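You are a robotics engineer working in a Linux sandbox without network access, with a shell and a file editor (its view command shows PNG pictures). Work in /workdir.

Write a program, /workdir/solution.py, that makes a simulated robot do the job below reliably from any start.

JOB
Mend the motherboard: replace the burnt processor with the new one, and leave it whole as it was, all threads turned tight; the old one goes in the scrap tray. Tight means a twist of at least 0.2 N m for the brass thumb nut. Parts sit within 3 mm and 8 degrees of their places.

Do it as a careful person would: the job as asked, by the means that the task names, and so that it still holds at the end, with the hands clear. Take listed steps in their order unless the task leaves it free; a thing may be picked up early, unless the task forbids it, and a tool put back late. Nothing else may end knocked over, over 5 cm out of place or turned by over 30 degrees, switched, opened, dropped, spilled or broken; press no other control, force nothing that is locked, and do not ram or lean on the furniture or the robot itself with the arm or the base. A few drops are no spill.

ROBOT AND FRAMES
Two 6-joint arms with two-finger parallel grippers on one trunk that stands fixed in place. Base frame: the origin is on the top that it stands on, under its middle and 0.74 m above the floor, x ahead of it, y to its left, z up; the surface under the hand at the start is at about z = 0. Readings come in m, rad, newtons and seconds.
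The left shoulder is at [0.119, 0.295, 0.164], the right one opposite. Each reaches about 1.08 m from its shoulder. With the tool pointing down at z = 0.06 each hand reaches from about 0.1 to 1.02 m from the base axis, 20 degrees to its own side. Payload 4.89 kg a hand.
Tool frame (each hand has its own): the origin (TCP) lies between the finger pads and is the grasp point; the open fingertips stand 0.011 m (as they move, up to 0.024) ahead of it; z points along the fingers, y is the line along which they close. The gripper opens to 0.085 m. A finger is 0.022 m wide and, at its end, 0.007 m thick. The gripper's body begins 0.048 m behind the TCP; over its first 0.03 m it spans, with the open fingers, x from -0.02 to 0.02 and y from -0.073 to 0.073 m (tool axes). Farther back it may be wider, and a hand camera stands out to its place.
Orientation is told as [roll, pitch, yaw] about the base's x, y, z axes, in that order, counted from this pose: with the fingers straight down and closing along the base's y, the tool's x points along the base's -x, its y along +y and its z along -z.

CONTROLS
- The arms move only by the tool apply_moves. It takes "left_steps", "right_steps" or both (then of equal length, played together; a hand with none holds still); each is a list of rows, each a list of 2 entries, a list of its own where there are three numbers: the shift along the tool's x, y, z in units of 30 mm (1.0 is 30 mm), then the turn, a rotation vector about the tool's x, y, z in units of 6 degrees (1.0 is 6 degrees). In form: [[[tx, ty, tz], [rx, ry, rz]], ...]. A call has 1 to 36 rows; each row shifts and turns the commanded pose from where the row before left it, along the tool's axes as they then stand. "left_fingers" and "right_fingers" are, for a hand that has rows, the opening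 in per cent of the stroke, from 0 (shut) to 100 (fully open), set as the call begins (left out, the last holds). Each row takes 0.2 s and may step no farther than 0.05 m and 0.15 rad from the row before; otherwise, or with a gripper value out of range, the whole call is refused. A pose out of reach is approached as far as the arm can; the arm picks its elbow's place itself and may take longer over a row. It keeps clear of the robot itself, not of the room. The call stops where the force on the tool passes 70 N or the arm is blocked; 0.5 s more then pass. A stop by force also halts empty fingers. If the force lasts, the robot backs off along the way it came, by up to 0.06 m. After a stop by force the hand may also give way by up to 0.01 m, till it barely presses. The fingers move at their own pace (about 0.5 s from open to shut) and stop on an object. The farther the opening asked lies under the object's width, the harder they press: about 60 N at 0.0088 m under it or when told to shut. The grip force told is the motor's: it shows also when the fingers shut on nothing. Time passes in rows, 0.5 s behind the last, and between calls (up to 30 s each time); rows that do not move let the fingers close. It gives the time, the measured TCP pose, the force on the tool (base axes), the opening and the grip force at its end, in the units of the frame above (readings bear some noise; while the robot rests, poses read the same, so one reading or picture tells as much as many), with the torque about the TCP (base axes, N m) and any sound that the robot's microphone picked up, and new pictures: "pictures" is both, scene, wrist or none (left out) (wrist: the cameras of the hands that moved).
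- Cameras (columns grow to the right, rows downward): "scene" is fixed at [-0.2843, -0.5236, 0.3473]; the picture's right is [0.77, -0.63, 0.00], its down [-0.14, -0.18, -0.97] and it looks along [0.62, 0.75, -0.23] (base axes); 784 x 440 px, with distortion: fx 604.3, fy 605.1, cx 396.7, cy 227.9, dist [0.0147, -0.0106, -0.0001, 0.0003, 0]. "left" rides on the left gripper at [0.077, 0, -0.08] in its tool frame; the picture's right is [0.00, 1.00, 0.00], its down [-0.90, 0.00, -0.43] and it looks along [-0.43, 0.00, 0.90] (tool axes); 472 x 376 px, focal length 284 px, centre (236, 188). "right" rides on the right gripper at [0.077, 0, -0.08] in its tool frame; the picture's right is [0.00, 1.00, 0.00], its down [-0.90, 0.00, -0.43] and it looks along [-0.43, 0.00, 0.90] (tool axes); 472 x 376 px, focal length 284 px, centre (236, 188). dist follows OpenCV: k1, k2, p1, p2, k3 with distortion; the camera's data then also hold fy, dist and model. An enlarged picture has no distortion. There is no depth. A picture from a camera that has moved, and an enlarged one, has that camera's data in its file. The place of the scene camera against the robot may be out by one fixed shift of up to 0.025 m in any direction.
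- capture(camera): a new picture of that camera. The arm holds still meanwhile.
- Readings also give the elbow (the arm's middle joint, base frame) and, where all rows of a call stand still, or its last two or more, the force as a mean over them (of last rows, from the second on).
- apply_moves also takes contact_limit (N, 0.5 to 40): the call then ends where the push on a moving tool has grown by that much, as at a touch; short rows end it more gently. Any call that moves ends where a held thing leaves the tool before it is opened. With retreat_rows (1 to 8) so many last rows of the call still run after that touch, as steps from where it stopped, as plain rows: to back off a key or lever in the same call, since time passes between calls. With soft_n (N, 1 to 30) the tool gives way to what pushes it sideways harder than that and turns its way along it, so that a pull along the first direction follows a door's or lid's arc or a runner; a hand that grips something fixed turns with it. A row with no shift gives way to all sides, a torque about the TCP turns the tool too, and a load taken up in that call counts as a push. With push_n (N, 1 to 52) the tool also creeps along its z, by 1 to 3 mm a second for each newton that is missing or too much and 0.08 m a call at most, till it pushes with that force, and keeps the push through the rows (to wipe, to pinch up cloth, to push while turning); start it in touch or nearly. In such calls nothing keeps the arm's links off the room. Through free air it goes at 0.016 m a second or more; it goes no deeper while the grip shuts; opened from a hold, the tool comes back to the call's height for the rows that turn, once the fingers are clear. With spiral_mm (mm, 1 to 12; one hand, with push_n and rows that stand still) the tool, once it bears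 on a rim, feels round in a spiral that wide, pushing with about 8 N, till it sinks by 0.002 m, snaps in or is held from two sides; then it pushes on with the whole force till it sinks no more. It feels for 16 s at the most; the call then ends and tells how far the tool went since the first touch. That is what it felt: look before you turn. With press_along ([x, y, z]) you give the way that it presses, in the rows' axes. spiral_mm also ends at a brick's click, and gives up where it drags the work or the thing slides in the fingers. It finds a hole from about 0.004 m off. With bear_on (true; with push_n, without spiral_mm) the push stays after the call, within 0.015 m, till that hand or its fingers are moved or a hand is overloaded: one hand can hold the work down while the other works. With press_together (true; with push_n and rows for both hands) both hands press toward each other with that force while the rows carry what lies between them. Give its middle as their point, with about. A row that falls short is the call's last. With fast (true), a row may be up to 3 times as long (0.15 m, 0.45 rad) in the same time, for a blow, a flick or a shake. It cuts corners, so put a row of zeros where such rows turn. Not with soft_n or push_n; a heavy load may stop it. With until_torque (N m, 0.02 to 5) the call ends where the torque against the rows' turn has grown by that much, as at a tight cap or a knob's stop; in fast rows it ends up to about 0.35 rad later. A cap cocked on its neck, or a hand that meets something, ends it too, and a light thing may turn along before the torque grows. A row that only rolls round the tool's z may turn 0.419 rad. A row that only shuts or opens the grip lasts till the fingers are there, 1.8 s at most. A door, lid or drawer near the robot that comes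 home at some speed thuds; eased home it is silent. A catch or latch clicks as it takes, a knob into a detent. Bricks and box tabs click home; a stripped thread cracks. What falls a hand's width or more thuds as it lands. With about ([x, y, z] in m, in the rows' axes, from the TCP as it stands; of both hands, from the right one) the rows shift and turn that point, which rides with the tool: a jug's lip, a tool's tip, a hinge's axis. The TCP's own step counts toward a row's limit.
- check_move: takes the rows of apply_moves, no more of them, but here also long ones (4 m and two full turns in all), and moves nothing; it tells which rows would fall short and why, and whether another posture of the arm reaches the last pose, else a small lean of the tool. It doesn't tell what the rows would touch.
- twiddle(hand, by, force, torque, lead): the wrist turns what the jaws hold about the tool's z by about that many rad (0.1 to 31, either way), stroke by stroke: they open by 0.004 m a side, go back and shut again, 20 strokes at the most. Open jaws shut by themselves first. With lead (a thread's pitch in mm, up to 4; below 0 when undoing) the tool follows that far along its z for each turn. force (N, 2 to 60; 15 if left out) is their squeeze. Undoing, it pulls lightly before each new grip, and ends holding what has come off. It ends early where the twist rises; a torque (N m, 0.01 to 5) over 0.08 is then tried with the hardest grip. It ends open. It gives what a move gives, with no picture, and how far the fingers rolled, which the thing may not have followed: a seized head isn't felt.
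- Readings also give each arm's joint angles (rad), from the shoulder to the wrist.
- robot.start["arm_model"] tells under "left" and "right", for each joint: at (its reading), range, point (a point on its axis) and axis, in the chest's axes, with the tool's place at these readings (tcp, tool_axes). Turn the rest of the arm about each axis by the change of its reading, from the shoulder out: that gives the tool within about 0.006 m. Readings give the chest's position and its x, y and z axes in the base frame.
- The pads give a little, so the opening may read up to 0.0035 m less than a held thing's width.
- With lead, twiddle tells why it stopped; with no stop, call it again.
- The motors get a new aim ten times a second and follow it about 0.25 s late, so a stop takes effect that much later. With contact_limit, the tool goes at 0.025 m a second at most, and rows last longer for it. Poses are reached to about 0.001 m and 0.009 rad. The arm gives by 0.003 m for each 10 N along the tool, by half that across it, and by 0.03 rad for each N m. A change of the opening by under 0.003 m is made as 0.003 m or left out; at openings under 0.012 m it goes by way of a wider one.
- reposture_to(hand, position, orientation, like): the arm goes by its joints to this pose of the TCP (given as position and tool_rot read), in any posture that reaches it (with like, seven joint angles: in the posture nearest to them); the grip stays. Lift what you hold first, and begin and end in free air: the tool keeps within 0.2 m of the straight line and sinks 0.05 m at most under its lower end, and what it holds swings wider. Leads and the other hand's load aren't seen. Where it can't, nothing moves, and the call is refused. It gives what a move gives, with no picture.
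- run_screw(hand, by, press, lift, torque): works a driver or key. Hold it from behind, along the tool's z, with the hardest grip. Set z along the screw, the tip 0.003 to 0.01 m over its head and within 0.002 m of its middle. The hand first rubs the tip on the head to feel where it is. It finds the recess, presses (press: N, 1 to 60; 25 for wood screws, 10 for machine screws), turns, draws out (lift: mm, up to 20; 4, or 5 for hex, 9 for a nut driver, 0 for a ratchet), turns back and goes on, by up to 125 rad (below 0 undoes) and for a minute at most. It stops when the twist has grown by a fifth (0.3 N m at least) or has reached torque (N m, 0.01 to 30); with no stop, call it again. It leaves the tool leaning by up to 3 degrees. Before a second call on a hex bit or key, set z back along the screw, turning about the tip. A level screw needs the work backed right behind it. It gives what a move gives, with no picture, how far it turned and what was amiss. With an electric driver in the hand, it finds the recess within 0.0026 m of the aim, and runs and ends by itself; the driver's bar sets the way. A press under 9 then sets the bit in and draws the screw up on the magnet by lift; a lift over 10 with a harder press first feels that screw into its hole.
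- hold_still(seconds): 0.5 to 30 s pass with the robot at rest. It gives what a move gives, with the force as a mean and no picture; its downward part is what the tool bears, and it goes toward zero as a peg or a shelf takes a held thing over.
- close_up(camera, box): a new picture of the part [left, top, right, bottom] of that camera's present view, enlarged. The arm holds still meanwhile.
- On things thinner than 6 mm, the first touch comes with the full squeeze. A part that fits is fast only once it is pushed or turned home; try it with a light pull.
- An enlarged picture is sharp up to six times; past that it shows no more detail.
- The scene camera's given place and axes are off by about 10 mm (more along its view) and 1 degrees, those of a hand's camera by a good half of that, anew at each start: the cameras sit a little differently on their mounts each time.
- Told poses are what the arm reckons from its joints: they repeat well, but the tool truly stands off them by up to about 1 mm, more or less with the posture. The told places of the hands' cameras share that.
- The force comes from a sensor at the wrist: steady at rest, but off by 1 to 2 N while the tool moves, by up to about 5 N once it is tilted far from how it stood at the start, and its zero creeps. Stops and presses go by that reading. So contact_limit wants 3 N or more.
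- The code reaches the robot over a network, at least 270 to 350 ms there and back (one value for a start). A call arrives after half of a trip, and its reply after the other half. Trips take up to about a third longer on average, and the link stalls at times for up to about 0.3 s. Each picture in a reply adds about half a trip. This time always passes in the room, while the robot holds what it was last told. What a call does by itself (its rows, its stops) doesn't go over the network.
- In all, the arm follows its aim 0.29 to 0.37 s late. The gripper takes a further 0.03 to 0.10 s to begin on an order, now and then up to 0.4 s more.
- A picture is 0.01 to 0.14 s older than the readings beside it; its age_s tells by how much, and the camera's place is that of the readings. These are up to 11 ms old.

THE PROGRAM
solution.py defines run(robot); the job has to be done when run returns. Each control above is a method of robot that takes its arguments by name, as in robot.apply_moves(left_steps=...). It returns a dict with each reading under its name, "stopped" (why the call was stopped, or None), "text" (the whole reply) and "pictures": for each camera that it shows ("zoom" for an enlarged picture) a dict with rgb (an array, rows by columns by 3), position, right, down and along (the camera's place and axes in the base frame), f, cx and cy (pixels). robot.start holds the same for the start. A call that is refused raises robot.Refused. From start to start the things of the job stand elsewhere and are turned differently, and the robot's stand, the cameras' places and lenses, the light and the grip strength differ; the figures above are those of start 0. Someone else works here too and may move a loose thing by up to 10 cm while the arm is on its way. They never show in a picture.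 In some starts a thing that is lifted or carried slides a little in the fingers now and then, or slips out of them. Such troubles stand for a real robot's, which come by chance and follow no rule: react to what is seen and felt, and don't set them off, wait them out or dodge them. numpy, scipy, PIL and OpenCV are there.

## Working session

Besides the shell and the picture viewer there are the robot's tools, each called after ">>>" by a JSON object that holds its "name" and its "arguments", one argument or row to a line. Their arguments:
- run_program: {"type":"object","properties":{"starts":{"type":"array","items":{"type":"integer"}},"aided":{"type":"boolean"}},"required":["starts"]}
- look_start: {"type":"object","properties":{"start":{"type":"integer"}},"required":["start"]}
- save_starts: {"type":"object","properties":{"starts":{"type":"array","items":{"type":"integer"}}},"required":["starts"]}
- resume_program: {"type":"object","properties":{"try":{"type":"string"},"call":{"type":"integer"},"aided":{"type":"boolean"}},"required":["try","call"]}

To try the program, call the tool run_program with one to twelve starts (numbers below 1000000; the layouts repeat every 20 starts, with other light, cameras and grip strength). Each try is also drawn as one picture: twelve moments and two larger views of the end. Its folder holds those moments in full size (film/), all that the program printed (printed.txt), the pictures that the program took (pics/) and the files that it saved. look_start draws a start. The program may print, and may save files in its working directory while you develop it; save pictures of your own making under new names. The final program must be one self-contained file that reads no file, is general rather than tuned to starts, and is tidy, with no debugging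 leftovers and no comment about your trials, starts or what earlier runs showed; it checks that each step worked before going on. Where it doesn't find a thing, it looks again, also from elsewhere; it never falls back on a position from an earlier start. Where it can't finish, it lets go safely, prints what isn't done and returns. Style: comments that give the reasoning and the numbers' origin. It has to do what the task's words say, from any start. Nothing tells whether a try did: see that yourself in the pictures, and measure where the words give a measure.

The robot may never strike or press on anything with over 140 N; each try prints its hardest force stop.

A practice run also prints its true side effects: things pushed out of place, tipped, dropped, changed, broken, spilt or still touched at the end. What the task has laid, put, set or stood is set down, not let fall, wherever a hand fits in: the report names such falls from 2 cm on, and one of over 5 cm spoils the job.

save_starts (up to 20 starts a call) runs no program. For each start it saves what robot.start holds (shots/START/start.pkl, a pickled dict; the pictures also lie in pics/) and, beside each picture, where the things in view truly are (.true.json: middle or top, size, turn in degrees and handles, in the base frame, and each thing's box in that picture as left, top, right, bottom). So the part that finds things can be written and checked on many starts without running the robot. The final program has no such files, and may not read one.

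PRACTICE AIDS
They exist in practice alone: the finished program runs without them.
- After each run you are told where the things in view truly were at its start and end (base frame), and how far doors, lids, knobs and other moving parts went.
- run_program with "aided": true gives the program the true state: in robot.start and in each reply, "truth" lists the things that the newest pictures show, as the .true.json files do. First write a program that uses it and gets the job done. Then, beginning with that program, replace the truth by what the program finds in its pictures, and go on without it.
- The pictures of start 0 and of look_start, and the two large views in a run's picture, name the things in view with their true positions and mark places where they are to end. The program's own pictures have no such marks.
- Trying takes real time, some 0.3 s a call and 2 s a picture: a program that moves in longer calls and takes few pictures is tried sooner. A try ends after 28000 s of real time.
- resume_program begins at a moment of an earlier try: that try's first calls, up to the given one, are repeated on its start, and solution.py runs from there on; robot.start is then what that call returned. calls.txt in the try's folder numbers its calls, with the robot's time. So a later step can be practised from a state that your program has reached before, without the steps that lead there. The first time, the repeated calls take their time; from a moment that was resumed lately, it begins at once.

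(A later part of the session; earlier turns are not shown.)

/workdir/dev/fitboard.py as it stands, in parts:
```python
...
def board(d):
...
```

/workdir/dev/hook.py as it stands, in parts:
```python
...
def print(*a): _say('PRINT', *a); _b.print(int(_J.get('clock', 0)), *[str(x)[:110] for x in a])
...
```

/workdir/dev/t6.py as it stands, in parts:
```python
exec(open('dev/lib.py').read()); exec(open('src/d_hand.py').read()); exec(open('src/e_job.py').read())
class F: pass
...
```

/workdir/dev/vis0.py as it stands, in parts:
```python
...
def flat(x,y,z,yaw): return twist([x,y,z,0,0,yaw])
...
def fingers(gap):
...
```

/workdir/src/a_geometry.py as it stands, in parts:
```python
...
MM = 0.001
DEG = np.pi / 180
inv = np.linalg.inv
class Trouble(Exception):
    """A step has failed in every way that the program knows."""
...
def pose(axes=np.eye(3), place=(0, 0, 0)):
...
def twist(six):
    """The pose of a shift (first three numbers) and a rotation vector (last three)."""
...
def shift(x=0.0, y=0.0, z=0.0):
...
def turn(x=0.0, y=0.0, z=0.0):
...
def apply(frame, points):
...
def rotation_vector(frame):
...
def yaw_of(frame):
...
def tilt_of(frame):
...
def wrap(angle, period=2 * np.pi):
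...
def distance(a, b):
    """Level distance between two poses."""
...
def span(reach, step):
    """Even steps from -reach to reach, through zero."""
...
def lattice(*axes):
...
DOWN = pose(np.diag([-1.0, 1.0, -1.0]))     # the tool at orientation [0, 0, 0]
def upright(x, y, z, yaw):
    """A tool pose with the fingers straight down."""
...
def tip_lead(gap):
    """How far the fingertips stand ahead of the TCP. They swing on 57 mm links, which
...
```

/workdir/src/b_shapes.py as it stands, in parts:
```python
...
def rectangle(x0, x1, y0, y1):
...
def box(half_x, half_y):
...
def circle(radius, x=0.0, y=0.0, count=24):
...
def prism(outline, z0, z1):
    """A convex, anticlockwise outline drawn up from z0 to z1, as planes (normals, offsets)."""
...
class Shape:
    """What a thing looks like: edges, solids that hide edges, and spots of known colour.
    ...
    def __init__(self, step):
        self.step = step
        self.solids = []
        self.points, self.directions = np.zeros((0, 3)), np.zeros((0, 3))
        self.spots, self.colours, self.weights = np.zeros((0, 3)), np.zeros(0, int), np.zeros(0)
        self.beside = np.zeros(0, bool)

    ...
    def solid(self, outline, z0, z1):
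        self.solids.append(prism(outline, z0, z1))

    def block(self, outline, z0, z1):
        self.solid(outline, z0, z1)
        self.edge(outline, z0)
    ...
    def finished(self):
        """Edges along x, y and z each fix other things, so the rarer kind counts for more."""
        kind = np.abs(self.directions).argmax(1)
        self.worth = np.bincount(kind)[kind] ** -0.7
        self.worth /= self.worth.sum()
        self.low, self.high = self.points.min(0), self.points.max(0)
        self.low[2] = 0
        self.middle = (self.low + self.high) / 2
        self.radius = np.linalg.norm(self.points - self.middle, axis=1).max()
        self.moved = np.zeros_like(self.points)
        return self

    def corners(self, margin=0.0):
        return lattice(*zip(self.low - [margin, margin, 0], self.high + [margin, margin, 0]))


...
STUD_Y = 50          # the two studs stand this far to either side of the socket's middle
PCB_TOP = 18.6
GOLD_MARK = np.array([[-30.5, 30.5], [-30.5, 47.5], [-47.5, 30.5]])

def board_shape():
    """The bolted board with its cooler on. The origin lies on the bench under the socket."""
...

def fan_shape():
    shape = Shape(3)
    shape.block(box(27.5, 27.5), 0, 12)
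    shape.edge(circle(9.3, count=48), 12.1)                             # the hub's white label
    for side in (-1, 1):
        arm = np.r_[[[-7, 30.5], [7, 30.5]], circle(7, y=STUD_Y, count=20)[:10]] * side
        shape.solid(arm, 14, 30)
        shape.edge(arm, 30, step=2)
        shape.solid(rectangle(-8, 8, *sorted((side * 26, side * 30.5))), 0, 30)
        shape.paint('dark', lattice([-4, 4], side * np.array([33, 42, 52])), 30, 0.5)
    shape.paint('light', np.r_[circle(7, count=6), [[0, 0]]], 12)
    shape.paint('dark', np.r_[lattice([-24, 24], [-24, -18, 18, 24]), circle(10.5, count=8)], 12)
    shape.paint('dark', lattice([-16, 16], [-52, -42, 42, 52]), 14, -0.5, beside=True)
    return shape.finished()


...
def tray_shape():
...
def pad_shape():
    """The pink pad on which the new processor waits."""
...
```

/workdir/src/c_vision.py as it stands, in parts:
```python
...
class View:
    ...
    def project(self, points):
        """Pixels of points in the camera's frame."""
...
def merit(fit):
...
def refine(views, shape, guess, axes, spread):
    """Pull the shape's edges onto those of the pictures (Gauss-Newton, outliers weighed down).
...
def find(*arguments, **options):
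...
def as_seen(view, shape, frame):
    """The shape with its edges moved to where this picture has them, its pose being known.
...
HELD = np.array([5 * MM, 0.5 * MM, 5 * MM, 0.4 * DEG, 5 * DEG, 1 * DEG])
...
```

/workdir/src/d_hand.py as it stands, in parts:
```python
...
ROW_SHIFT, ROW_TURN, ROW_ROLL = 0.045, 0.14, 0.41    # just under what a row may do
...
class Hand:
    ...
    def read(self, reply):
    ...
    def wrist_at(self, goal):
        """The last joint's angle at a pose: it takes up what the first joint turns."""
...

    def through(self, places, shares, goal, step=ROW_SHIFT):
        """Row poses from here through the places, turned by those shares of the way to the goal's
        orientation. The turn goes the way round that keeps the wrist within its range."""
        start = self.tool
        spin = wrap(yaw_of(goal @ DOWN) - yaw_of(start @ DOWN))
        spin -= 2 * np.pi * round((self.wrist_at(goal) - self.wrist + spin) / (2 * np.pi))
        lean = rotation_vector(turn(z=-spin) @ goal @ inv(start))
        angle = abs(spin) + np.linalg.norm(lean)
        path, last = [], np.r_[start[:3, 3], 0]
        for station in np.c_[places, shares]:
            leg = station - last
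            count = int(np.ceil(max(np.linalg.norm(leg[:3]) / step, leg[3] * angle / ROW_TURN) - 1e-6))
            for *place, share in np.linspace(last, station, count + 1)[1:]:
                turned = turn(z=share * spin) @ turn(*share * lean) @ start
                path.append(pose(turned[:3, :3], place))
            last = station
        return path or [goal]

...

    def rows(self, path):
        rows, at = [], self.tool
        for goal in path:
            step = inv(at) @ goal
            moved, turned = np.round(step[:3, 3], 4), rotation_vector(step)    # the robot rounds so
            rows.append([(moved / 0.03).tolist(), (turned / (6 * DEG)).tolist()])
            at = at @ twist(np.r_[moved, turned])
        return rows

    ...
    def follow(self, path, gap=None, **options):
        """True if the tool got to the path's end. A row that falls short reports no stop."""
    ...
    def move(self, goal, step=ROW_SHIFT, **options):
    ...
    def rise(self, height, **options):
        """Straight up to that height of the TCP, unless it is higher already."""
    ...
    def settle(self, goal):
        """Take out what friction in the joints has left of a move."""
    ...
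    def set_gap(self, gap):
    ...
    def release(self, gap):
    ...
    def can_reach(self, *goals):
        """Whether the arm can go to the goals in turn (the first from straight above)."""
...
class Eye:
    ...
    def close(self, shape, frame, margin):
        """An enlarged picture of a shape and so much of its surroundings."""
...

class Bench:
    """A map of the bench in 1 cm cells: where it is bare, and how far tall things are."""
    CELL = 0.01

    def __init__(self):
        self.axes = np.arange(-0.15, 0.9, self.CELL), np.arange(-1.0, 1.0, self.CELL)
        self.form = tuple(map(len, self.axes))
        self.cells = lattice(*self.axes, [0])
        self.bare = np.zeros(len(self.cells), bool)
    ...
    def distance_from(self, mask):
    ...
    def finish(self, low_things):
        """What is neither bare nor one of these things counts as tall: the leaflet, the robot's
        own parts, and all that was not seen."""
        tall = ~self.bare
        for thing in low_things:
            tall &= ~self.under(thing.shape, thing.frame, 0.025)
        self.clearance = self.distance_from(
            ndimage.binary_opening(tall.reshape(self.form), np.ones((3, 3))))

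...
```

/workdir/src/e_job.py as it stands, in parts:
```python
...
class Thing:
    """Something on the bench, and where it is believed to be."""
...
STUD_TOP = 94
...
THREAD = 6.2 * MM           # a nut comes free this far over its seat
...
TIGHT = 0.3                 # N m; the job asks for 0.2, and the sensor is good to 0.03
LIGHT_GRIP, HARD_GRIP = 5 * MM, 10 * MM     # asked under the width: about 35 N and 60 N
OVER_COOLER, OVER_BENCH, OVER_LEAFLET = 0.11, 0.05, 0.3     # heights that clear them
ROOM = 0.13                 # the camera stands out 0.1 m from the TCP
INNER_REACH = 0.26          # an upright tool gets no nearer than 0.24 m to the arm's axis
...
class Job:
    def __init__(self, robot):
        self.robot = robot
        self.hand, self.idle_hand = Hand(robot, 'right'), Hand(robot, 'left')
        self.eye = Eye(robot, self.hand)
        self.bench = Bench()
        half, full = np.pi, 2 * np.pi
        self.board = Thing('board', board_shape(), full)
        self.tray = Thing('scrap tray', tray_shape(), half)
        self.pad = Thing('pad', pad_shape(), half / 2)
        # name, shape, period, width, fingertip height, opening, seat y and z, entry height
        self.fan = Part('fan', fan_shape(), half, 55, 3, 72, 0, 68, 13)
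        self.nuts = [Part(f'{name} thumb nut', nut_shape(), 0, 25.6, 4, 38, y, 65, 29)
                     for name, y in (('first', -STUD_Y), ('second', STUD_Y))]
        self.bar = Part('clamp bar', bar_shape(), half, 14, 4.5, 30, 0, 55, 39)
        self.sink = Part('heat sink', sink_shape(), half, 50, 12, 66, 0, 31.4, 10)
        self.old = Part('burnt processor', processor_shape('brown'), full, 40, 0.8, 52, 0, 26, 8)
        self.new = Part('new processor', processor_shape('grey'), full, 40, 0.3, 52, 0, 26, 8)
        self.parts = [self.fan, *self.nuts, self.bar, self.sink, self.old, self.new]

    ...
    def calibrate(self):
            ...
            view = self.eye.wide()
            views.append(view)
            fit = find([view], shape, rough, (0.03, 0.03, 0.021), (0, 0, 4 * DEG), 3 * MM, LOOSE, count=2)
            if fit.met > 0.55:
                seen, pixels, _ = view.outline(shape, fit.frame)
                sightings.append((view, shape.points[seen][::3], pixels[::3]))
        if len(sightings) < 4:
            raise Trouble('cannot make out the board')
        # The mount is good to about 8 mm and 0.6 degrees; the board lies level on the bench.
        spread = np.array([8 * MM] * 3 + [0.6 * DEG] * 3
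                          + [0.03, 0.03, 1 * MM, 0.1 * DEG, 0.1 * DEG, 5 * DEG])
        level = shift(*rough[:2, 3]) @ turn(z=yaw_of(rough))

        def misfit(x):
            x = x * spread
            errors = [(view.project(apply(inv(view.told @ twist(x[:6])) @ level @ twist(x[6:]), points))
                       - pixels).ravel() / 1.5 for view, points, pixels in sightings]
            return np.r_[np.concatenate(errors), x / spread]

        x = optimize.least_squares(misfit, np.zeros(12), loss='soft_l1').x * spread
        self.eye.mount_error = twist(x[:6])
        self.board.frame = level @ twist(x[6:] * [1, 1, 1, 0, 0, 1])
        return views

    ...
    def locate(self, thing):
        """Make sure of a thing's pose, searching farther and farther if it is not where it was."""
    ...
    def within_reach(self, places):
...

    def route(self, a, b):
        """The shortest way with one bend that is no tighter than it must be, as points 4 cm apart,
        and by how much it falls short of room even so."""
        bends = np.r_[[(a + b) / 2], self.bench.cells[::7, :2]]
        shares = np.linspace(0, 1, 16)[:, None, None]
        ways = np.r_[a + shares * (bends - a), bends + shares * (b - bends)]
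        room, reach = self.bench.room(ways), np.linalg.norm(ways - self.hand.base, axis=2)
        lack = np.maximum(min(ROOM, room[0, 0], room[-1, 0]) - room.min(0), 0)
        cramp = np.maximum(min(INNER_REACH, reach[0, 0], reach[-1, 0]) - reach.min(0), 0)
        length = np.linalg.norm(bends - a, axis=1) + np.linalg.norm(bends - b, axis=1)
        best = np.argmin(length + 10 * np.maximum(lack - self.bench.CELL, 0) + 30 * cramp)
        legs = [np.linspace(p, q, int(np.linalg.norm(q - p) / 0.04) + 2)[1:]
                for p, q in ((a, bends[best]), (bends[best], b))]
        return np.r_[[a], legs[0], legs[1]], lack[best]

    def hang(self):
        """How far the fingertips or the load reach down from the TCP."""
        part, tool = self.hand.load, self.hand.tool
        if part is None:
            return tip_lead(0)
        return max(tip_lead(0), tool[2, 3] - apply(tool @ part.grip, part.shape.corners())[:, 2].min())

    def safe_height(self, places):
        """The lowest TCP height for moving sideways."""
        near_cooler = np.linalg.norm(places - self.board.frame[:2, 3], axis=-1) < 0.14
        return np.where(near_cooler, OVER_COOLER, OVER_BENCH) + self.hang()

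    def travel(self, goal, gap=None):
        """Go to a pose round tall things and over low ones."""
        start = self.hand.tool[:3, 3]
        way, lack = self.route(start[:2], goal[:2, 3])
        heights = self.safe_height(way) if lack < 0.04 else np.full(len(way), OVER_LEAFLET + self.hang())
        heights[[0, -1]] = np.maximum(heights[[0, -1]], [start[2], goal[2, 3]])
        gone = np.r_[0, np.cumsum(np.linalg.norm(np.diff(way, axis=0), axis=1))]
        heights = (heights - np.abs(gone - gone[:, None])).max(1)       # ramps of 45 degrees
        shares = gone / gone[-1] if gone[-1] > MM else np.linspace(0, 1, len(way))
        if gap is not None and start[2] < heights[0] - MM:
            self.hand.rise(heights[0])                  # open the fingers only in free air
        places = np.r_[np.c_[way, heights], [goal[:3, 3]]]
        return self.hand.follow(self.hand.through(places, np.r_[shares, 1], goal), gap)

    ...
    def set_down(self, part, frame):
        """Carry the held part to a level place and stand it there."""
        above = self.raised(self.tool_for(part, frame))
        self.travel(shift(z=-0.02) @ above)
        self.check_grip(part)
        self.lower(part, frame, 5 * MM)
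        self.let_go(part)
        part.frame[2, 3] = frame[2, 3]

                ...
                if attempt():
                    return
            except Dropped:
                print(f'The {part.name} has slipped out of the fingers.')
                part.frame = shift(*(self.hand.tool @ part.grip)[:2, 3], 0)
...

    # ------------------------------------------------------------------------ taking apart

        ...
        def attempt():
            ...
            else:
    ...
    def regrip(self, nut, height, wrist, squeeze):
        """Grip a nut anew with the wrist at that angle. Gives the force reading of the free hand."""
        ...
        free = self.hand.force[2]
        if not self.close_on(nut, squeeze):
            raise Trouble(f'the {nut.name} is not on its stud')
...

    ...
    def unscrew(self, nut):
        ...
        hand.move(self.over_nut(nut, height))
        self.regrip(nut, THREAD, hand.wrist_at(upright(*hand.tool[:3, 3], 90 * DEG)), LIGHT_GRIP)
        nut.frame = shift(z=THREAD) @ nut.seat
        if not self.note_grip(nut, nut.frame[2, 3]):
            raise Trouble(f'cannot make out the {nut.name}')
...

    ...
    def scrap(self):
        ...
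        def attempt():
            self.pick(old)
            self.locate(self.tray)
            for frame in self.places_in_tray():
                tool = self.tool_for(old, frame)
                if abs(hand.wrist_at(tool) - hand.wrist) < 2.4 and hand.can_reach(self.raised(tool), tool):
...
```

View /workdir/pics/m.png

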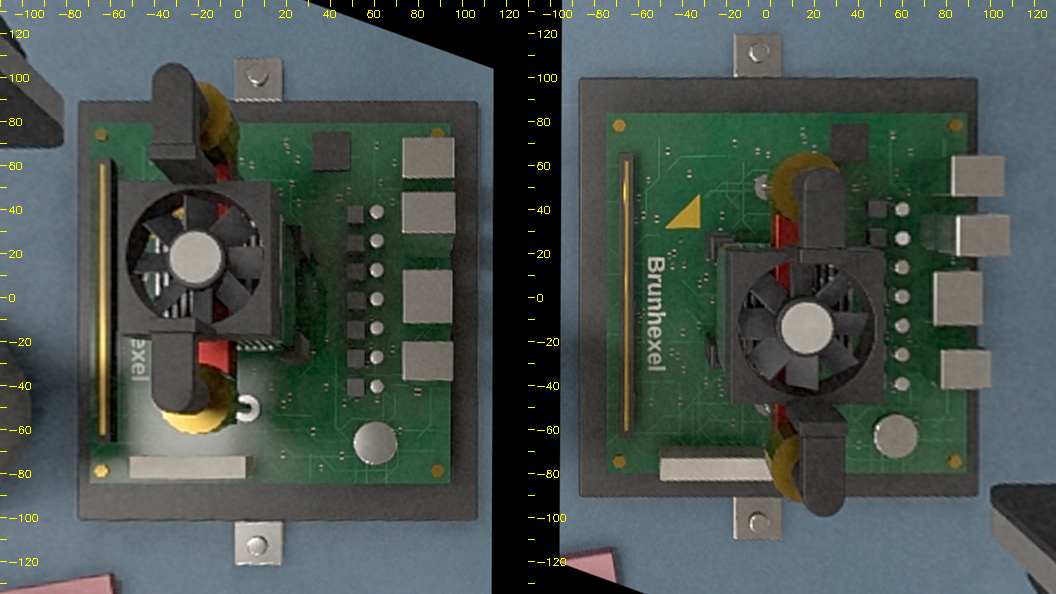

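```bash
cd /workdir && cp -r src src_v1 && python3 - <<'E'
def edit(p):
    global s,path
    path=p; s=open(p).read()
def rep(a,b,n=1):
    global s
    assert s.count(a)==n,(a,s.count(a)); s=s.replace(a,b)
def between(a,b,new):
    global s
    i=s.index(a); j=s.index(b,i); s=s[:i]+new+s[j:]
def save(): open(path,'w').write(s)

edit('src/b_shapes.py')
rep("        self.solids = []\n","        self.solids, self.hulls = [], []        # as planes, and as corners\n")
rep("""        self.solids.append(prism(outline, z0, z1))

    def block""","""        self.solids.append(prism(outline, z0, z1))
        self.hulls.append(np.array([[x, y, z] for x, y in outline for z in (z0, z1)]) * MM)

    def block""")
rep("""        self.moved = np.zeros_like(self.points)
        return self
""","""        self.moved = np.zeros_like(self.points)
        boxes = [map(np.linspace, hull.min(0), hull.max(0), (np.ptp(hull, axis=0) // 0.015 + 2).astype(int))
                 for hull in self.hulls if len(hull) == 8]
        self.skin = np.concatenate(self.hulls + [lattice(*axes) for axes in boxes])
        return self
""")
rep("""def fan_shape():""","""def body(*blocks):
    \"\"\"A shape that is only kept clear of, from (outline, height) pairs.\"\"\"
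    shape = Shape(0)
    for outline, height in blocks:
        shape.solid(outline, 0, height)
    return shape


BOARD_BODY = body(
    (rectangle(-90, 110, -105, 105), 4), (box(10, 125), 9),                     # plate, bolts
    (rectangle(-75, 95, -85, 85), PCB_TOP), (rectangle(-68, -60, -64, 64), 27),     # board, slot
    (rectangle(-50, 2, -82, -72), 30), (rectangle(46, 71, -75, 44), 26),        # connector, capacitors
    (rectangle(72, 97, -42, 72), 48), (box(29.5, 29.5), 41),                    # ports, guides
    (circle(3.2, y=-STUD_Y), STUD_TOP), (circle(3.2, y=STUD_Y), STUD_TOP))
TRAY_BODY = body((box(65, 55), 4), *((rectangle(*wall), 26) for wall in (
    (-65, -61, -55, 55), (61, 65, -55, 55), (-65, 65, -55, -51), (-65, 65, 51, 55))))
PAD_BODY = body((box(35, 35), 3), (box(17, 17), 16))


def fan_shape():""")
rep("PCB_TOP = 18.6\n","STUD_TOP, PCB_TOP = 94, 18.6\n")
s+='''

def hand_skin(gap):
    """Points on the outside of the fingers, gripper, camera and wrist, in the tool's frame."""
    inner, tip = gap / 2 / MM, tip_lead(gap) / MM
    finger = np.r_[lattice(span(11, 5.5), inner + np.array([0, 3.7, 7.5]), [tip]),
                   lattice([-11, 11], [inner, inner + 8], tip - np.array([6, 12, 20])),
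                   lattice([-12, 0, 12], [inner, inner + 13], [tip - 30]),
                   lattice(span(19, 9.5), inner + np.array([0, 15, 30]), [tip - 45]),
                   lattice(span(20, 10), np.arange(0, 74, 12), [-48])]
    camera = lattice(np.arange(40, 101, 12), span(24, 12), [-60, -100])
    rings = [np.c_[circle(radius, count=20), np.full(20, z)]
             for radius, z in ((40, -78), (40, -130), (48, -190), (70, -250))]
    return np.concatenate([finger, finger * [1, -1, 1], camera, *rings]) * MM
'''
save()

edit('src/d_hand.py')
between("    def through(","    def rows(",'''    def turning(self, goal):
        """A function from the share of the way to the tool's axes, and the whole angle. The turn
        goes the way round that keeps the wrist within its range."""
        start = self.tool
        spin = wrap(yaw_of(goal @ DOWN) - yaw_of(start @ DOWN))
        spin -= 2 * np.pi * round((self.wrist_at(goal) - self.wrist + spin) / (2 * np.pi))
        lean = rotation_vector(turn(z=-spin) @ goal @ inv(start))
        return (lambda share: (turn(z=share * spin) @ turn(*share * lean) @ start)[:3, :3],
                abs(spin) + np.linalg.norm(lean))

    def through(self, places, shares, goal, step=ROW_SHIFT):
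        """Row poses from here through the places, turned by those shares of the way to the goal."""
        axes_at, angle = self.turning(goal)
        path, last = [], np.r_[self.tool[:3, 3], 0]
        for station in np.c_[places, shares]:
            leg = station - last
            count = int(np.ceil(max(np.linalg.norm(leg[:3]) / step, leg[3] * angle / ROW_TURN) - 1e-6))
            path += [pose(axes_at(share), place)
                     for *place, share in np.linspace(last, station, count + 1)[1:]]
            last = station
        return path or [goal]

    def line(self, goal, step=ROW_SHIFT):
        return self.through([goal[:3, 3]], [1], goal, step)

''')
s+='''

class Relief:
    """How high the known things stand, each made wider by a margin."""
    CELL, CORNER, SIZE = 2 * MM, np.array([-0.15, -1.0]), np.array([500, 1000])

    def __init__(self, things, margin):
        heights = np.zeros(self.SIZE[::-1], np.float32)
        hulls = [apply(thing.frame, hull) for thing in things for hull in thing.body.hulls]
        for hull in sorted(hulls, key=lambda hull: hull[:, 2].max()):
            cv2.fillConvexPoly(heights, cv2.convexHull(self.index(hull)), hull[:, 2].max())
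        size = 2 * round(margin / self.CELL) + 1
        self.heights = cv2.dilate(heights, np.ones((size, size), np.uint8))

    def index(self, points):
        index = np.round((points[..., :2] - self.CORNER) / self.CELL)
        return np.clip(index, 0, self.SIZE - 1).astype(np.int32)

    def under(self, points):
        index = self.index(points)
        return self.heights[index[..., 1], index[..., 0]]

    def clearance(self, points):
        """How far the points could sink."""
        return (points[:, 2] - self.under(points)).min()
'''
save()
E
sed -n 1,60p src/e_job.py | head -5; python3 - <<'E'
import cv2,numpy as np
a=cv2.imread('/workdir/start0/pics/000_scene.png'); 
import glob
fs=sorted(glob.glob('/workdir/runs/015_start[0-8]/pics/000_scene.png'))
ims=[cv2.resize(cv2.imread(f),None,fx=.55,fy=.55,interpolation=cv2.INTER_AREA) for f in fs[:6]]
H=max(i.shape[0] for i in ims);W=max(i.shape[1] for i in ims);M=np.zeros((2*H,3*W,3),np.uint8)
for k,i in enumerate(ims): M[k//3*H:k//3*H+i.shape[0],k%3*W:k%3*W+i.shape[1]]=i
cv2.imwrite('/workdir/pics/m.png',M)
E
```

```text
# ---------------------------------------------------------------------------- the job

class Thing:
    """Something on the bench, and where it is believed to be."""
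```

View /workdir/pics/m.png

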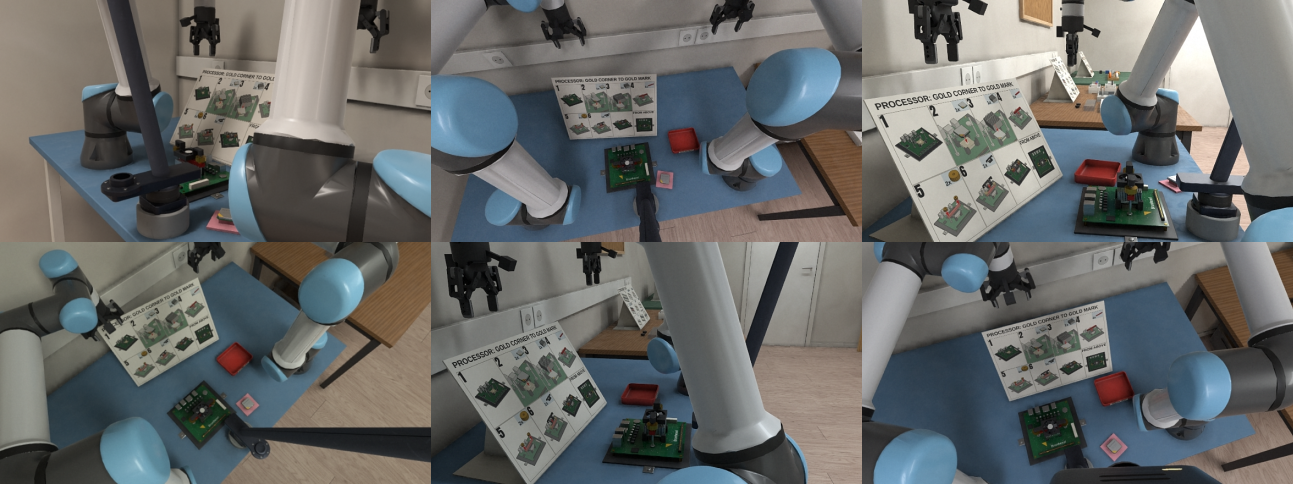

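```bash
cd /workdir && cat > dev/ed.py <<'E'
def edit(p):
    global s,path
    path='/workdir/'+p; s=open(path).read()
def rep(a,b,n=1):
    global s
    assert s.count(a)==n,(a,s.count(a)); s=s.replace(a,b)
def between(a,b,new):
    global s
    i=s.index(a); j=s.index(b,i); s=s[:i]+new+s[j:]
def save(): open(path,'w').write(s)
E
python3 - <<'E'
exec(open('/workdir/dev/ed.py').read())
edit('src/b_shapes.py')
rep("""    camera = lattice(np.arange(40, 101, 12), span(24, 12), [-60, -100])
""","""    camera = np.array([[x, y, z] for y in span(24, 12)
                       for x, z in ((56, -84), (70, -78), (84, -72), (98, -66), (110, -92))])
""")
save()
edit('src/d_hand.py')
between("        self.clearance = self.distance_from(","class Relief","""        tall = ndimage.binary_opening(tall.reshape(self.form), np.ones((3, 3)))
        self.clearance = self.distance_from(tall) - self.distance_from(~tall)

    def room(self, places):
        \"\"\"The distance from each place to the nearest tall thing; below zero within one.\"\"\"
        index = np.round((np.asarray(places)[..., :2] - self.cells[0, :2]) / self.CELL).astype(int)
        index = np.clip(index, 0, np.array(self.form) - 1)
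        return self.clearance.reshape(self.form)[index[..., 0], index[..., 1]]

    def is_free(self, points):
        \"\"\"Whether the points keep off the tall things. The leaflet leans back by 35 degrees.\"\"\"
        return (points[:, 2] > np.minimum(-2.5 * self.room(points), OVER_LEAFLET) - 5 * MM).all()


""")
rep("class Bench:","OVER_LEAFLET = 0.3          # it is 0.265 m tall\n\n\nclass Bench:")
save()

edit('src/e_job.py')
between("class Thing:","PITCH = ",'''class Thing:
    """Something on the bench, and where it is believed to be."""

    def __init__(self, name, shape, period, body=None):
        self.name, self.shape, self.body = name, shape, body or shape
        self.period = period        # the turn after which it looks the same; 0 if it is round
        self.frame = None


class Part(Thing):
    """A thing that is carried. For its seat it is gripped across its x."""

    def __init__(self, name, shape, period, width, tips, opening, seat_y, seat_z, entry):
        super().__init__(name, shape, period)
        self.width = width * MM
        self.tips = tips * MM           # height of the fingertips over its foot
        self.opening = opening * MM     # of the fingers going down round it
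        self.in_board = shift(0, seat_y * MM, seat_z * MM)
        self.entry = entry * MM         # this far over its seat it is clear of studs or guides
        self.seat = None
        self.grip = None                # its pose in the tool's frame
        self.gripped_shape = None
        self.height_error = 0.0         # of the camera's measure, where the part is known to sit
        self.lost = False               # it has fallen, and may lie any way up


Grasp = namedtuple('Grasp', 'tool width opening')

''')
rep("""LIGHT_GRIP, HARD_GRIP = 5 * MM, 10 * MM     # asked under the width: about 35 N and 60 N
OVER_COOLER, OVER_BENCH, OVER_LEAFLET = 0.11, 0.05, 0.3     # heights that clear them
""","""LIGHT_GRIP, HARD_GRIP = 5 * MM, 10 * MM     # asked under the width: about 35 N and 60 N
CARRY_HEIGHT, CARRY_STEP = 12 * MM, 18 * MM     # low and at 0.09 m/s: what slips does not tumble
""")
rep("Thing('board', board_shape(), full)","Thing('board', board_shape(), full, BOARD_BODY)")
rep("Thing('scrap tray', tray_shape(), half)","Thing('scrap tray', tray_shape(), half, TRAY_BODY)")
rep("Thing('pad', pad_shape(), half / 2)","Thing('pad', pad_shape(), half / 2, PAD_BODY)")
rep("half, 55, 3, 72,","half, 55, 1.5, 72,")
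rep("0, 25.6, 4, 38,","0, 25.6, 2.5, 38,")
rep("half, 14, 4.5, 30,","half, 14, 3.2, 30,")
rep("""        # The mount is good to about 8 mm and 0.6 degrees; the board lies level on the bench.
        spread = np.array([8 * MM] * 3 + [0.6 * DEG] * 3
                          + [0.03, 0.03, 1 * MM, 0.1 * DEG, 0.1 * DEG, 5 * DEG])
        level = shift(*rough[:2, 3]) @ turn(z=yaw_of(rough))

        def misfit(x):
            x = x * spread
            errors = [(view.project(apply(inv(view.told @ twist(x[:6])) @ level @ twist(x[6:]), points))
                       - pixels).ravel() / 1.5 for view, points, pixels in sightings]
            return np.r_[np.concatenate(errors), x / spread]

        x = optimize.least_squares(misfit, np.zeros(12), loss='soft_l1').x * spread
        self.eye.mount_error = twist(x[:6])
        self.board.frame = level @ twist(x[6:] * [1, 1, 1, 0, 0, 1])
""","""        # The mount is good to about 8 mm and 0.6 degrees; the board lies on the bench, at z = 0.
        spread = np.array([8 * MM] * 3 + [0.6 * DEG] * 3 + [0.03, 0.03, 5 * DEG])

        def unknowns(x):
            x = x * spread
            return twist(x[:6]), shift(*rough[:2, 3] + x[6:8]) @ turn(z=yaw_of(rough) + x[8])

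        def misfit(x):
            error, frame = unknowns(x)
            return np.concatenate([x] + [
                (view.project(apply(inv(view.told @ error) @ frame, points)) - pixels).ravel() / 1.5
                for view, points, pixels in sightings])

        solution = optimize.least_squares(misfit, np.zeros(9), loss='soft_l1')
        self.eye.mount_error, self.board.frame = unknowns(solution.x)
""")
between("    def route(","    # ------------------------------------------------------------------------ taking apart",'''    def route(self, a, b):
        """The bend of the shortest way that is no tighter than it must be, and by how much that
        way falls short of room even so."""
        bends = np.r_[[(a + b) / 2], self.bench.cells[::7, :2]]
        shares = np.linspace(0, 1, 16)[:, None, None]
        ways = np.r_[a + shares * (bends - a), bends + shares * (b - bends)]
        room, reach = self.bench.room(ways), np.linalg.norm(ways - self.hand.base, axis=2)
        lack = np.maximum(min(ROOM, room[0, 0], room[-1, 0]) - room.min(0), 0)
        cramp = np.maximum(min(INNER_REACH, reach[0, 0], reach[-1, 0]) - reach.min(0), 0)
        length = np.linalg.norm(bends - a, axis=1) + np.linalg.norm(bends - b, axis=1)
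        best = np.argmin(length + 10 * np.maximum(lack - self.bench.CELL, 0) + 30 * cramp)
        return bends[best], lack[best]

    def relief(self, margin, without=None):
        return Relief([thing for thing in (self.board, self.tray, self.pad, *self.parts)
                       if thing not in (without, self.hand.load)], margin)

    def skin(self, gap=None):
        """Points on the outside of the hand and its load, in the tool's frame."""
        part = self.hand.load
        return np.concatenate([hand_skin(self.hand.gap), hand_skin(gap or self.hand.gap)]
                              + ([apply(part.grip, part.shape.skin)] if part else []))

    def safe_heights(self, tools, gap=None):
        """The lowest TCP heights at which the hand may move sideways through these poses."""
        if self.hand.load:
            relief, clear = self.relief(12 * MM), CARRY_HEIGHT
        else:
            relief, clear = self.relief(26 * MM), 35 * MM
        skin = self.skin(gap)
        return np.array([tool[2, 3] - relief.clearance(apply(tool, skin)) + clear for tool in tools])

    def travel(self, goal, gap=None):
        """Go to a pose round tall things and over low ones."""
        hand = self.hand
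        step = CARRY_STEP if hand.load else ROW_SHIFT
        start, end = hand.tool[:3, 3], goal[:3, 3]
        bend, lack = self.route(start[:2], end[:2])
        corners = np.array([start[:2], bend, end[:2]])
        gone = np.r_[0, np.cumsum(np.linalg.norm(np.diff(corners, axis=0), axis=1) + 1e-6)]
        axes_at, angle = hand.turning(goal)
        shares = np.linspace(0, 1, int(max(gone[-1] / step, angle / ROW_TURN)) + 2)
        way = np.array([np.interp(shares * gone[-1], gone, column) for column in corners.T]).T
        heights = self.safe_heights([pose(axes_at(share), (*place, 0))
                                     for share, place in zip(shares, way)], gap)
        if lack > 0.04:
            heights += OVER_LEAFLET
        if gone[-1] < 4 * MM and angle < 4 * DEG:       # all but straight up or down
            heights[:] = 0
        heights[[0, -1]] = np.maximum(heights[[0, -1]], [start[2], end[2]])
        slope = 1.5 * max(gone[-1], step * (len(shares) - 1))
        heights = (heights - slope * np.abs(shares - shares[:, None])).max(1)
        if start[2] < heights[0] - 5 * MM:
            hand.rise(heights[0], step=step)            # a call of its own, so no corner is cut
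        places = np.r_[np.c_[way, heights], [end]]
        return hand.follow(hand.through(places, np.r_[shares, 1], goal, 1.5 * step if hand.load else step), gap)

    def raised(self, tool):
        """The pose over this one from which its surroundings are in good view."""
        return shift(z=0.07) @ tool

    def usual_grasp(self, part, frame):
        """The grasp of an upright part that suits its seat, or None if there is no way to it.
        Close to the arm's own base the tool has to lean; that is about the closing line,
        so the pads stay flat."""
        seated = np.linalg.norm((frame - part.seat)[:3, 3]) < 8 * MM
        relief, skin = self.relief(2 * MM, part), hand_skin(part.opening)
        if part.period:
            yaws = (90, -90)
        else:
            frame, yaws = shift(*frame[:3, 3]), (90, 0, 180, -90, 45, 135, -45, -135)
        for lean, yaw in product((0, -15, 15, -24, 24), yaws):
            tool = (frame @ upright(0, 0, part.tips, yaw * DEG) @ turn(y=lean * DEG)
                    @ shift(z=-tip_lead(part.width)))
            if not seated:
                # Open fingers are shorter than shut ones, so both have to clear.
                points = apply(tool, np.r_[skin, hand_skin(part.width)])
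                lack = max(0.7 * MM - relief.clearance(points), 0)
                if lack > 4.5 * MM or not self.bench.is_free(points):
                    continue
                tool = shift(z=lack) @ tool
            if self.hand.can_reach(self.raised(tool), tool):
                return Grasp(tool, part.width, part.opening)
        return None

    def hover_over(self, thing, frame):
        """A pose to look at a thing from; for a part it lies straight over the grasp."""
        if isinstance(thing, Part):
            grasp = self.usual_grasp(thing, frame)
            if grasp is not None:
                return self.raised(grasp.tool)
        outward = frame[:2, 3] - self.hand.base
        reach = np.linalg.norm(outward)
        place = self.hand.base + outward * max(1, (INNER_REACH + 0.01) / reach)
        hovers = (upright(*place, 0.15, yaw * DEG) for yaw in (90, 0, 180, -90))
        return next((hover for hover in hovers if self.hand.can_reach(hover)), None)

    # ------------------------------------------------------------------------ holding things

    def close_on(self, width, squeeze=HARD_GRIP):
        """Shut the fingers. True if they stop at that width."""
        self.hand.set_gap(max(width - squeeze, 0))
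        return -3.2 * MM < self.hand.gap - width < 2 * MM

    def note_grip(self, part):
        """Measure a part that has just been gripped the usual way and still rests. The fingers
        have drawn it to their middle and squared it up."""
        hand = self.hand
        level = turn(z=yaw_of(hand.tool @ DOWN))
        guess = shift(*part.frame[:3, 3]) @ level @ turn(z=-90 * DEG)
        if part.period and abs(wrap(yaw_of(guess) - yaw_of(part.frame))) > 90 * DEG:
            guess = guess @ turn(z=np.pi)
        guess = shift(*-hand.tool[:3, 1] * (inv(hand.tool) @ guess)[1, 3] * [1, 1, 0]) @ guess
        view = self.eye.close(part.shape, guess, 8 * MM)
        fit = find([view], part.shape, guess, (4 * MM, 0, 0), (0, 0, 0), 0.7 * MM, GRIPPED, level[:3, :3])
        if fit.met < 0.45:
            return False
        part.grip = inv(hand.tool) @ fit.frame
        part.gripped_shape = as_seen(view, part.shape, fit.frame)
        hand.load = part
        return True

    def reach_for(self, grasp):
        """Come down round a part, in the plane of the pads, and shut the fingers on it."""
        hand, across = self.hand, grasp.tool[:3, 1]
        back = shift(*0.025 * (np.array([0, 0, 1]) - across[2] * across)) @ grasp.tool
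        self.travel(shift(z=0.01) @ back, grasp.opening)
        hand.move(back)
        hand.move(grasp.tool, step=5 * MM, contact_limit=5)
        if hand.tool[2, 3] - grasp.tool[2, 3] < 2 * MM and self.close_on(grasp.width):
            return True
        hand.release(grasp.opening)
        hand.move(shift(z=0.01) @ back, step=CARRY_STEP)
        return False

    def pick(self, part):
        """Find a part, stand it upright if it is not, grip it and lift it a little."""
        hand = self.hand
        for _ in range(8):
            self.locate(part)
            grasp = self.usual_grasp(part, part.frame) if tilt_of(part.frame) < 5 * DEG else None
            if grasp is None:
                self.set_right(part)
            elif self.reach_for(grasp):
                if self.note_grip(part):
                    # Slowly: the fan's sleeves let go with a jerk, at up to 40 N.
                    seated = distance(part.frame, part.seat) < 8 * MM
                    hand.rise(hand.tool[2, 3] + (part.entry + 8 * MM if seated else CARRY_HEIGHT), step=5 * MM)
                    return
                self.let_go(grasp.opening)
        raise Trouble(f'cannot grip the {part.name}')

    def check_grip(self, part):
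        """Look at the held part, which may have slid or swung between the pads.
        Gives its pose, or None if it cannot be made out."""
        tool = self.hand.tool
        expected, axes, shape = tool @ part.grip, tool[:3, :3], part.gripped_shape
        view = self.eye.close(shape, expected, 8 * MM)
        fit = refine([view], shape, expected, axes, HELD)
        slid = find([view], shape, expected, (15 * MM, 0, 15 * MM), (0, 24 * DEG, 0), 1.5 * MM, HELD,
                    axes, count=6)
        if merit(slid) > merit(fit) + 0.03:
            fit = slid
        if fit.met < 0.5:
            return None
        part.grip = inv(tool) @ fit.frame
        return fit.frame

    def tool_for(self, part, frame):
        """The tool pose that puts the held part at frame."""
        return frame @ inv(part.grip)

    def lower(self, part, frame, clear):
        """Bring the held part down from clear above frame till it bears."""
        hand, goal = self.hand, self.tool_for(part, frame)
        hand.move(shift(z=clear) @ goal, step=5 * MM)
        hand.settle(shift(z=clear) @ goal)
        # The arm gives 0.3 mm a newton and stops 0.3 s late: 2 mm rows overshoot by under 10 N.
        hand.move(shift(z=-1.2 * MM) @ goal, step=2 * MM, contact_limit=5)

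    def let_go(self, opening):
        hand = self.hand
        hand.release(opening)
        hand.move(shift(z=0.025) @ hand.tool, step=0.01)

    def set_down(self, part, frame):
        """Carry the held part to a level place and stand it there."""
        self.travel(shift(z=CARRY_HEIGHT) @ self.tool_for(part, frame))
        self.check_grip(part)
        self.lower(part, frame, 5 * MM)
        part.frame = shift(*(self.hand.tool @ part.grip - frame)[:2, 3]) @ frame
        self.let_go(min(self.hand.gap + 12 * MM, 0.085))

    def free_place(self, part, rest=np.eye(4)):
        """A pose on the bare bench for the held part, as near as there is room for it and the
        hand. rest is its pose on the bench's origin."""
        def radius(thing):
            return max(thing.shape.radius, thing.opening / 2 + 0.02)

        hand, cells = self.hand, self.bench.cells
        taken = np.any([self.bench.under(thing.shape, thing.frame, 0.015)
                        for thing in (self.board, self.tray, self.pad)], axis=0)
        usable = self.bench.distance_from(taken) > radius(part)
        for other in self.parts:
            if other is not part:
                usable &= (np.linalg.norm(cells[:, :2] - other.frame[:2, 3], axis=1)
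                           > radius(part) + radius(other) + 0.01)
        usable &= self.bench.bare & (self.bench.clearance > ROOM) & self.within_reach(cells)
        away = np.linalg.norm(cells[:, :2] - hand.tool[:2, 3], axis=1)
        relief, skin = self.relief(12 * MM), hand_skin(0.085)
        unturned = yaw_of(hand.tool @ DOWN) - yaw_of(self.tool_for(part, rest) @ DOWN)
        while usable.any():
            place = cells[np.argmin(np.where(usable, away, np.inf))]
            for yaw in (0, 45, -45, 90, -90, 135, -135, 180):
                frame = shift(*place) @ turn(z=unturned + yaw * DEG) @ rest
                tool = self.tool_for(part, frame)
                points = apply(tool, skin)
                heights = relief.under(points)
                if (((heights == 0) | (points[:, 2] > heights + 10 * MM)).all()
                        and self.bench.room(points).min() > 0.01
                        and hand.can_reach(self.raised(tool), tool)):
                    return frame
            usable &= np.linalg.norm(cells - place, axis=1) > 0.03
        raise Trouble(f'no room to put the {part.name} down')

    def persist(self, part, attempt):
        """Repeat an attempt with a part till it has worked; a dropped part is picked up again."""
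        for _ in range(8):
            try:
                if attempt():
                    return
            except Dropped:
                print(f'The {part.name} has slipped out of the fingers.')
                part.frame, part.lost = self.hand.tool @ part.grip, True
                self.hand.rise(self.hand.tool[2, 3] + 0.05)
        raise Trouble(f'the {part.name} does not get to its place')

    # ------------------------------------------------------------------------ things lying askew

    def odd_grasps(self, part, relief):
        """Every grasp of the part as it lies that is clear of its surroundings."""
        frame, inside = part.frame, part.shape.skin
        for middle, line, width in part.shape.pinches:
            middle, line = apply(frame, middle), frame[:3, :3] @ line
            if abs(line[2]) > 0.6:
                continue
            opening = min(width + 12 * MM, 0.085)
            skin = np.r_[hand_skin(opening), hand_skin(width)]
            down = line[2] * line - [0, 0, 1]
            down /= np.linalg.norm(down)
            for across, lean, aside in product((line, -line), LEANS, (0, -6 * MM, 6 * MM)):
                base = pose(np.array([np.cross(across, down), across, down]).T, middle) @ turn(y=lean)
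                for depth in np.array([10, 7, 4, 2, 0, -2]) * MM:     # of the fingertips past the middle
                    tool = base @ shift(aside, 0, depth - tip_lead(width))
                    points, held = apply(tool, skin), apply(inv(tool) @ frame, inside)
                    if (relief.clearance(points) > 1 * MM and self.bench.is_free(points)
                            and ((held[:, 2] > -42 * MM) | (held[:, 0] < -45 * MM)).all()):
                        yield Grasp(tool, width, opening), abs(lean) + 30 * abs(aside) - 50 * depth

    def rests(self, part, grasp, down_ranks):
        """The ways to stand a part so gripped on the bench, turned about the closing line:
        (how far from upright that leaves it, the tool's lean, its pose on the bench's origin)."""
        grip, skin = inv(grasp.tool) @ part.frame, hand_skin(grasp.width)
        for down, rank in down_ranks:
            x, y, z = grip[:3, :3] @ down
            if abs(y) > 0.1:
                continue
            wanted = -np.arctan2(x, z) * -1
            lean = np.clip(wanted, LEANS[0], LEANS[-1])
            if abs(wanted - lean) > (part.shape.tipping if rank == 0 else 0):
                continue
            tool = DOWN @ turn(y=lean)
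            tool = shift(z=-apply(tool @ grip, part.shape.skin)[:, 2].min()) @ tool
            if apply(tool, skin)[:, 2].min() > 1.5 * MM:
                rest = tool @ grip
                yield rank + 0.5 * (wanted != lean), lean, shift(*-apply(rest, part.shape.middle)[:2]) @ rest

    def set_right(self, part, down_ranks=None):
        """Move a part that lies askew or out of reach to a free place, as upright as one grasp
        allows. The tool can lean by little more than a right angle in all, so a part that is
        upside down is stood on its side first."""
        hand, plans = self.hand, []
        for grasp, cost in self.odd_grasps(part, self.relief(2 * MM, part)):
            for rank, lean, rest in self.rests(part, grasp, down_ranks or part.shape.downs):
                plans.append((10 * rank + cost + 0.5 * abs(lean), grasp, rest))
        tried = []
        for _, grasp, rest in sorted(plans, key=lambda plan: plan[0]):
            if any(np.abs(grasp.tool - other)[:3, :3].max() < 0.15 for other in tried):
                continue
            tried.append(grasp.tool)
            if hand.can_reach(self.raised(grasp.tool), grasp.tool):
                break
        else:
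            raise Trouble(f'cannot reach the {part.name}')
        part.lost = True
        if self.reach_for(grasp):
            part.grip, part.gripped_shape, hand.load = inv(grasp.tool) @ part.frame, part.shape, part
            hand.rise(hand.tool[2, 3] + CARRY_HEIGHT, step=5 * MM)
            self.set_down(part, self.free_place(part, rest))

''')
rep("""Grasp = namedtuple""","""LEANS = np.arange(-40, 71, 10) * DEG        # beyond them the camera or the wrist meets the bench
Grasp = namedtuple""")
rep("if not self.close_on(nut, squeeze):","if not self.close_on(nut.width, squeeze):")
rep("""        self.regrip(nut, THREAD, hand.wrist_at(upright(*hand.tool[:3, 3], 90 * DEG)), LIGHT_GRIP)
        nut.frame = shift(z=THREAD) @ nut.seat
        if not self.note_grip(nut, nut.frame[2, 3]):""","""        self.regrip(nut, THREAD, hand.wrist_at(upright(*hand.tool[:3, 3], 90 * DEG)), HARD_GRIP)
        nut.frame = shift(z=THREAD) @ nut.seat
        if not self.note_grip(nut):""")
rep("""            self.let_go(part)
            return self.sight""","""            part.frame = part.seat
            self.let_go(part.opening)
            return self.sight""")
rep("""            self.pick(old)
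            self.locate(self.tray)
""","""            self.locate(self.tray)
            self.pick(old)
""")
save()
edit('src/c_vision.py')
rep("HELD = ","GRIPPED = np.array([5 * MM, 0.3 * MM, 0.2 * MM, 0.15 * DEG, 0.15 * DEG, 1 * DEG])\nHELD = ")
save()
E
python3 - <<'E'
exec(open('/workdir/dev/lib.py').read())
# sign conventions of the lean
for lean in (30,):
    T=DOWN@turn(y=lean*DEG); print('camera z',(T@[.077,0,-.08,1])[2],'world down in tool',inv(T)[:3,:3]@[0,0,-1])
E
```

```text
camera z 0.10778203230275508 world down in tool [-0.5    0.     0.866]
```

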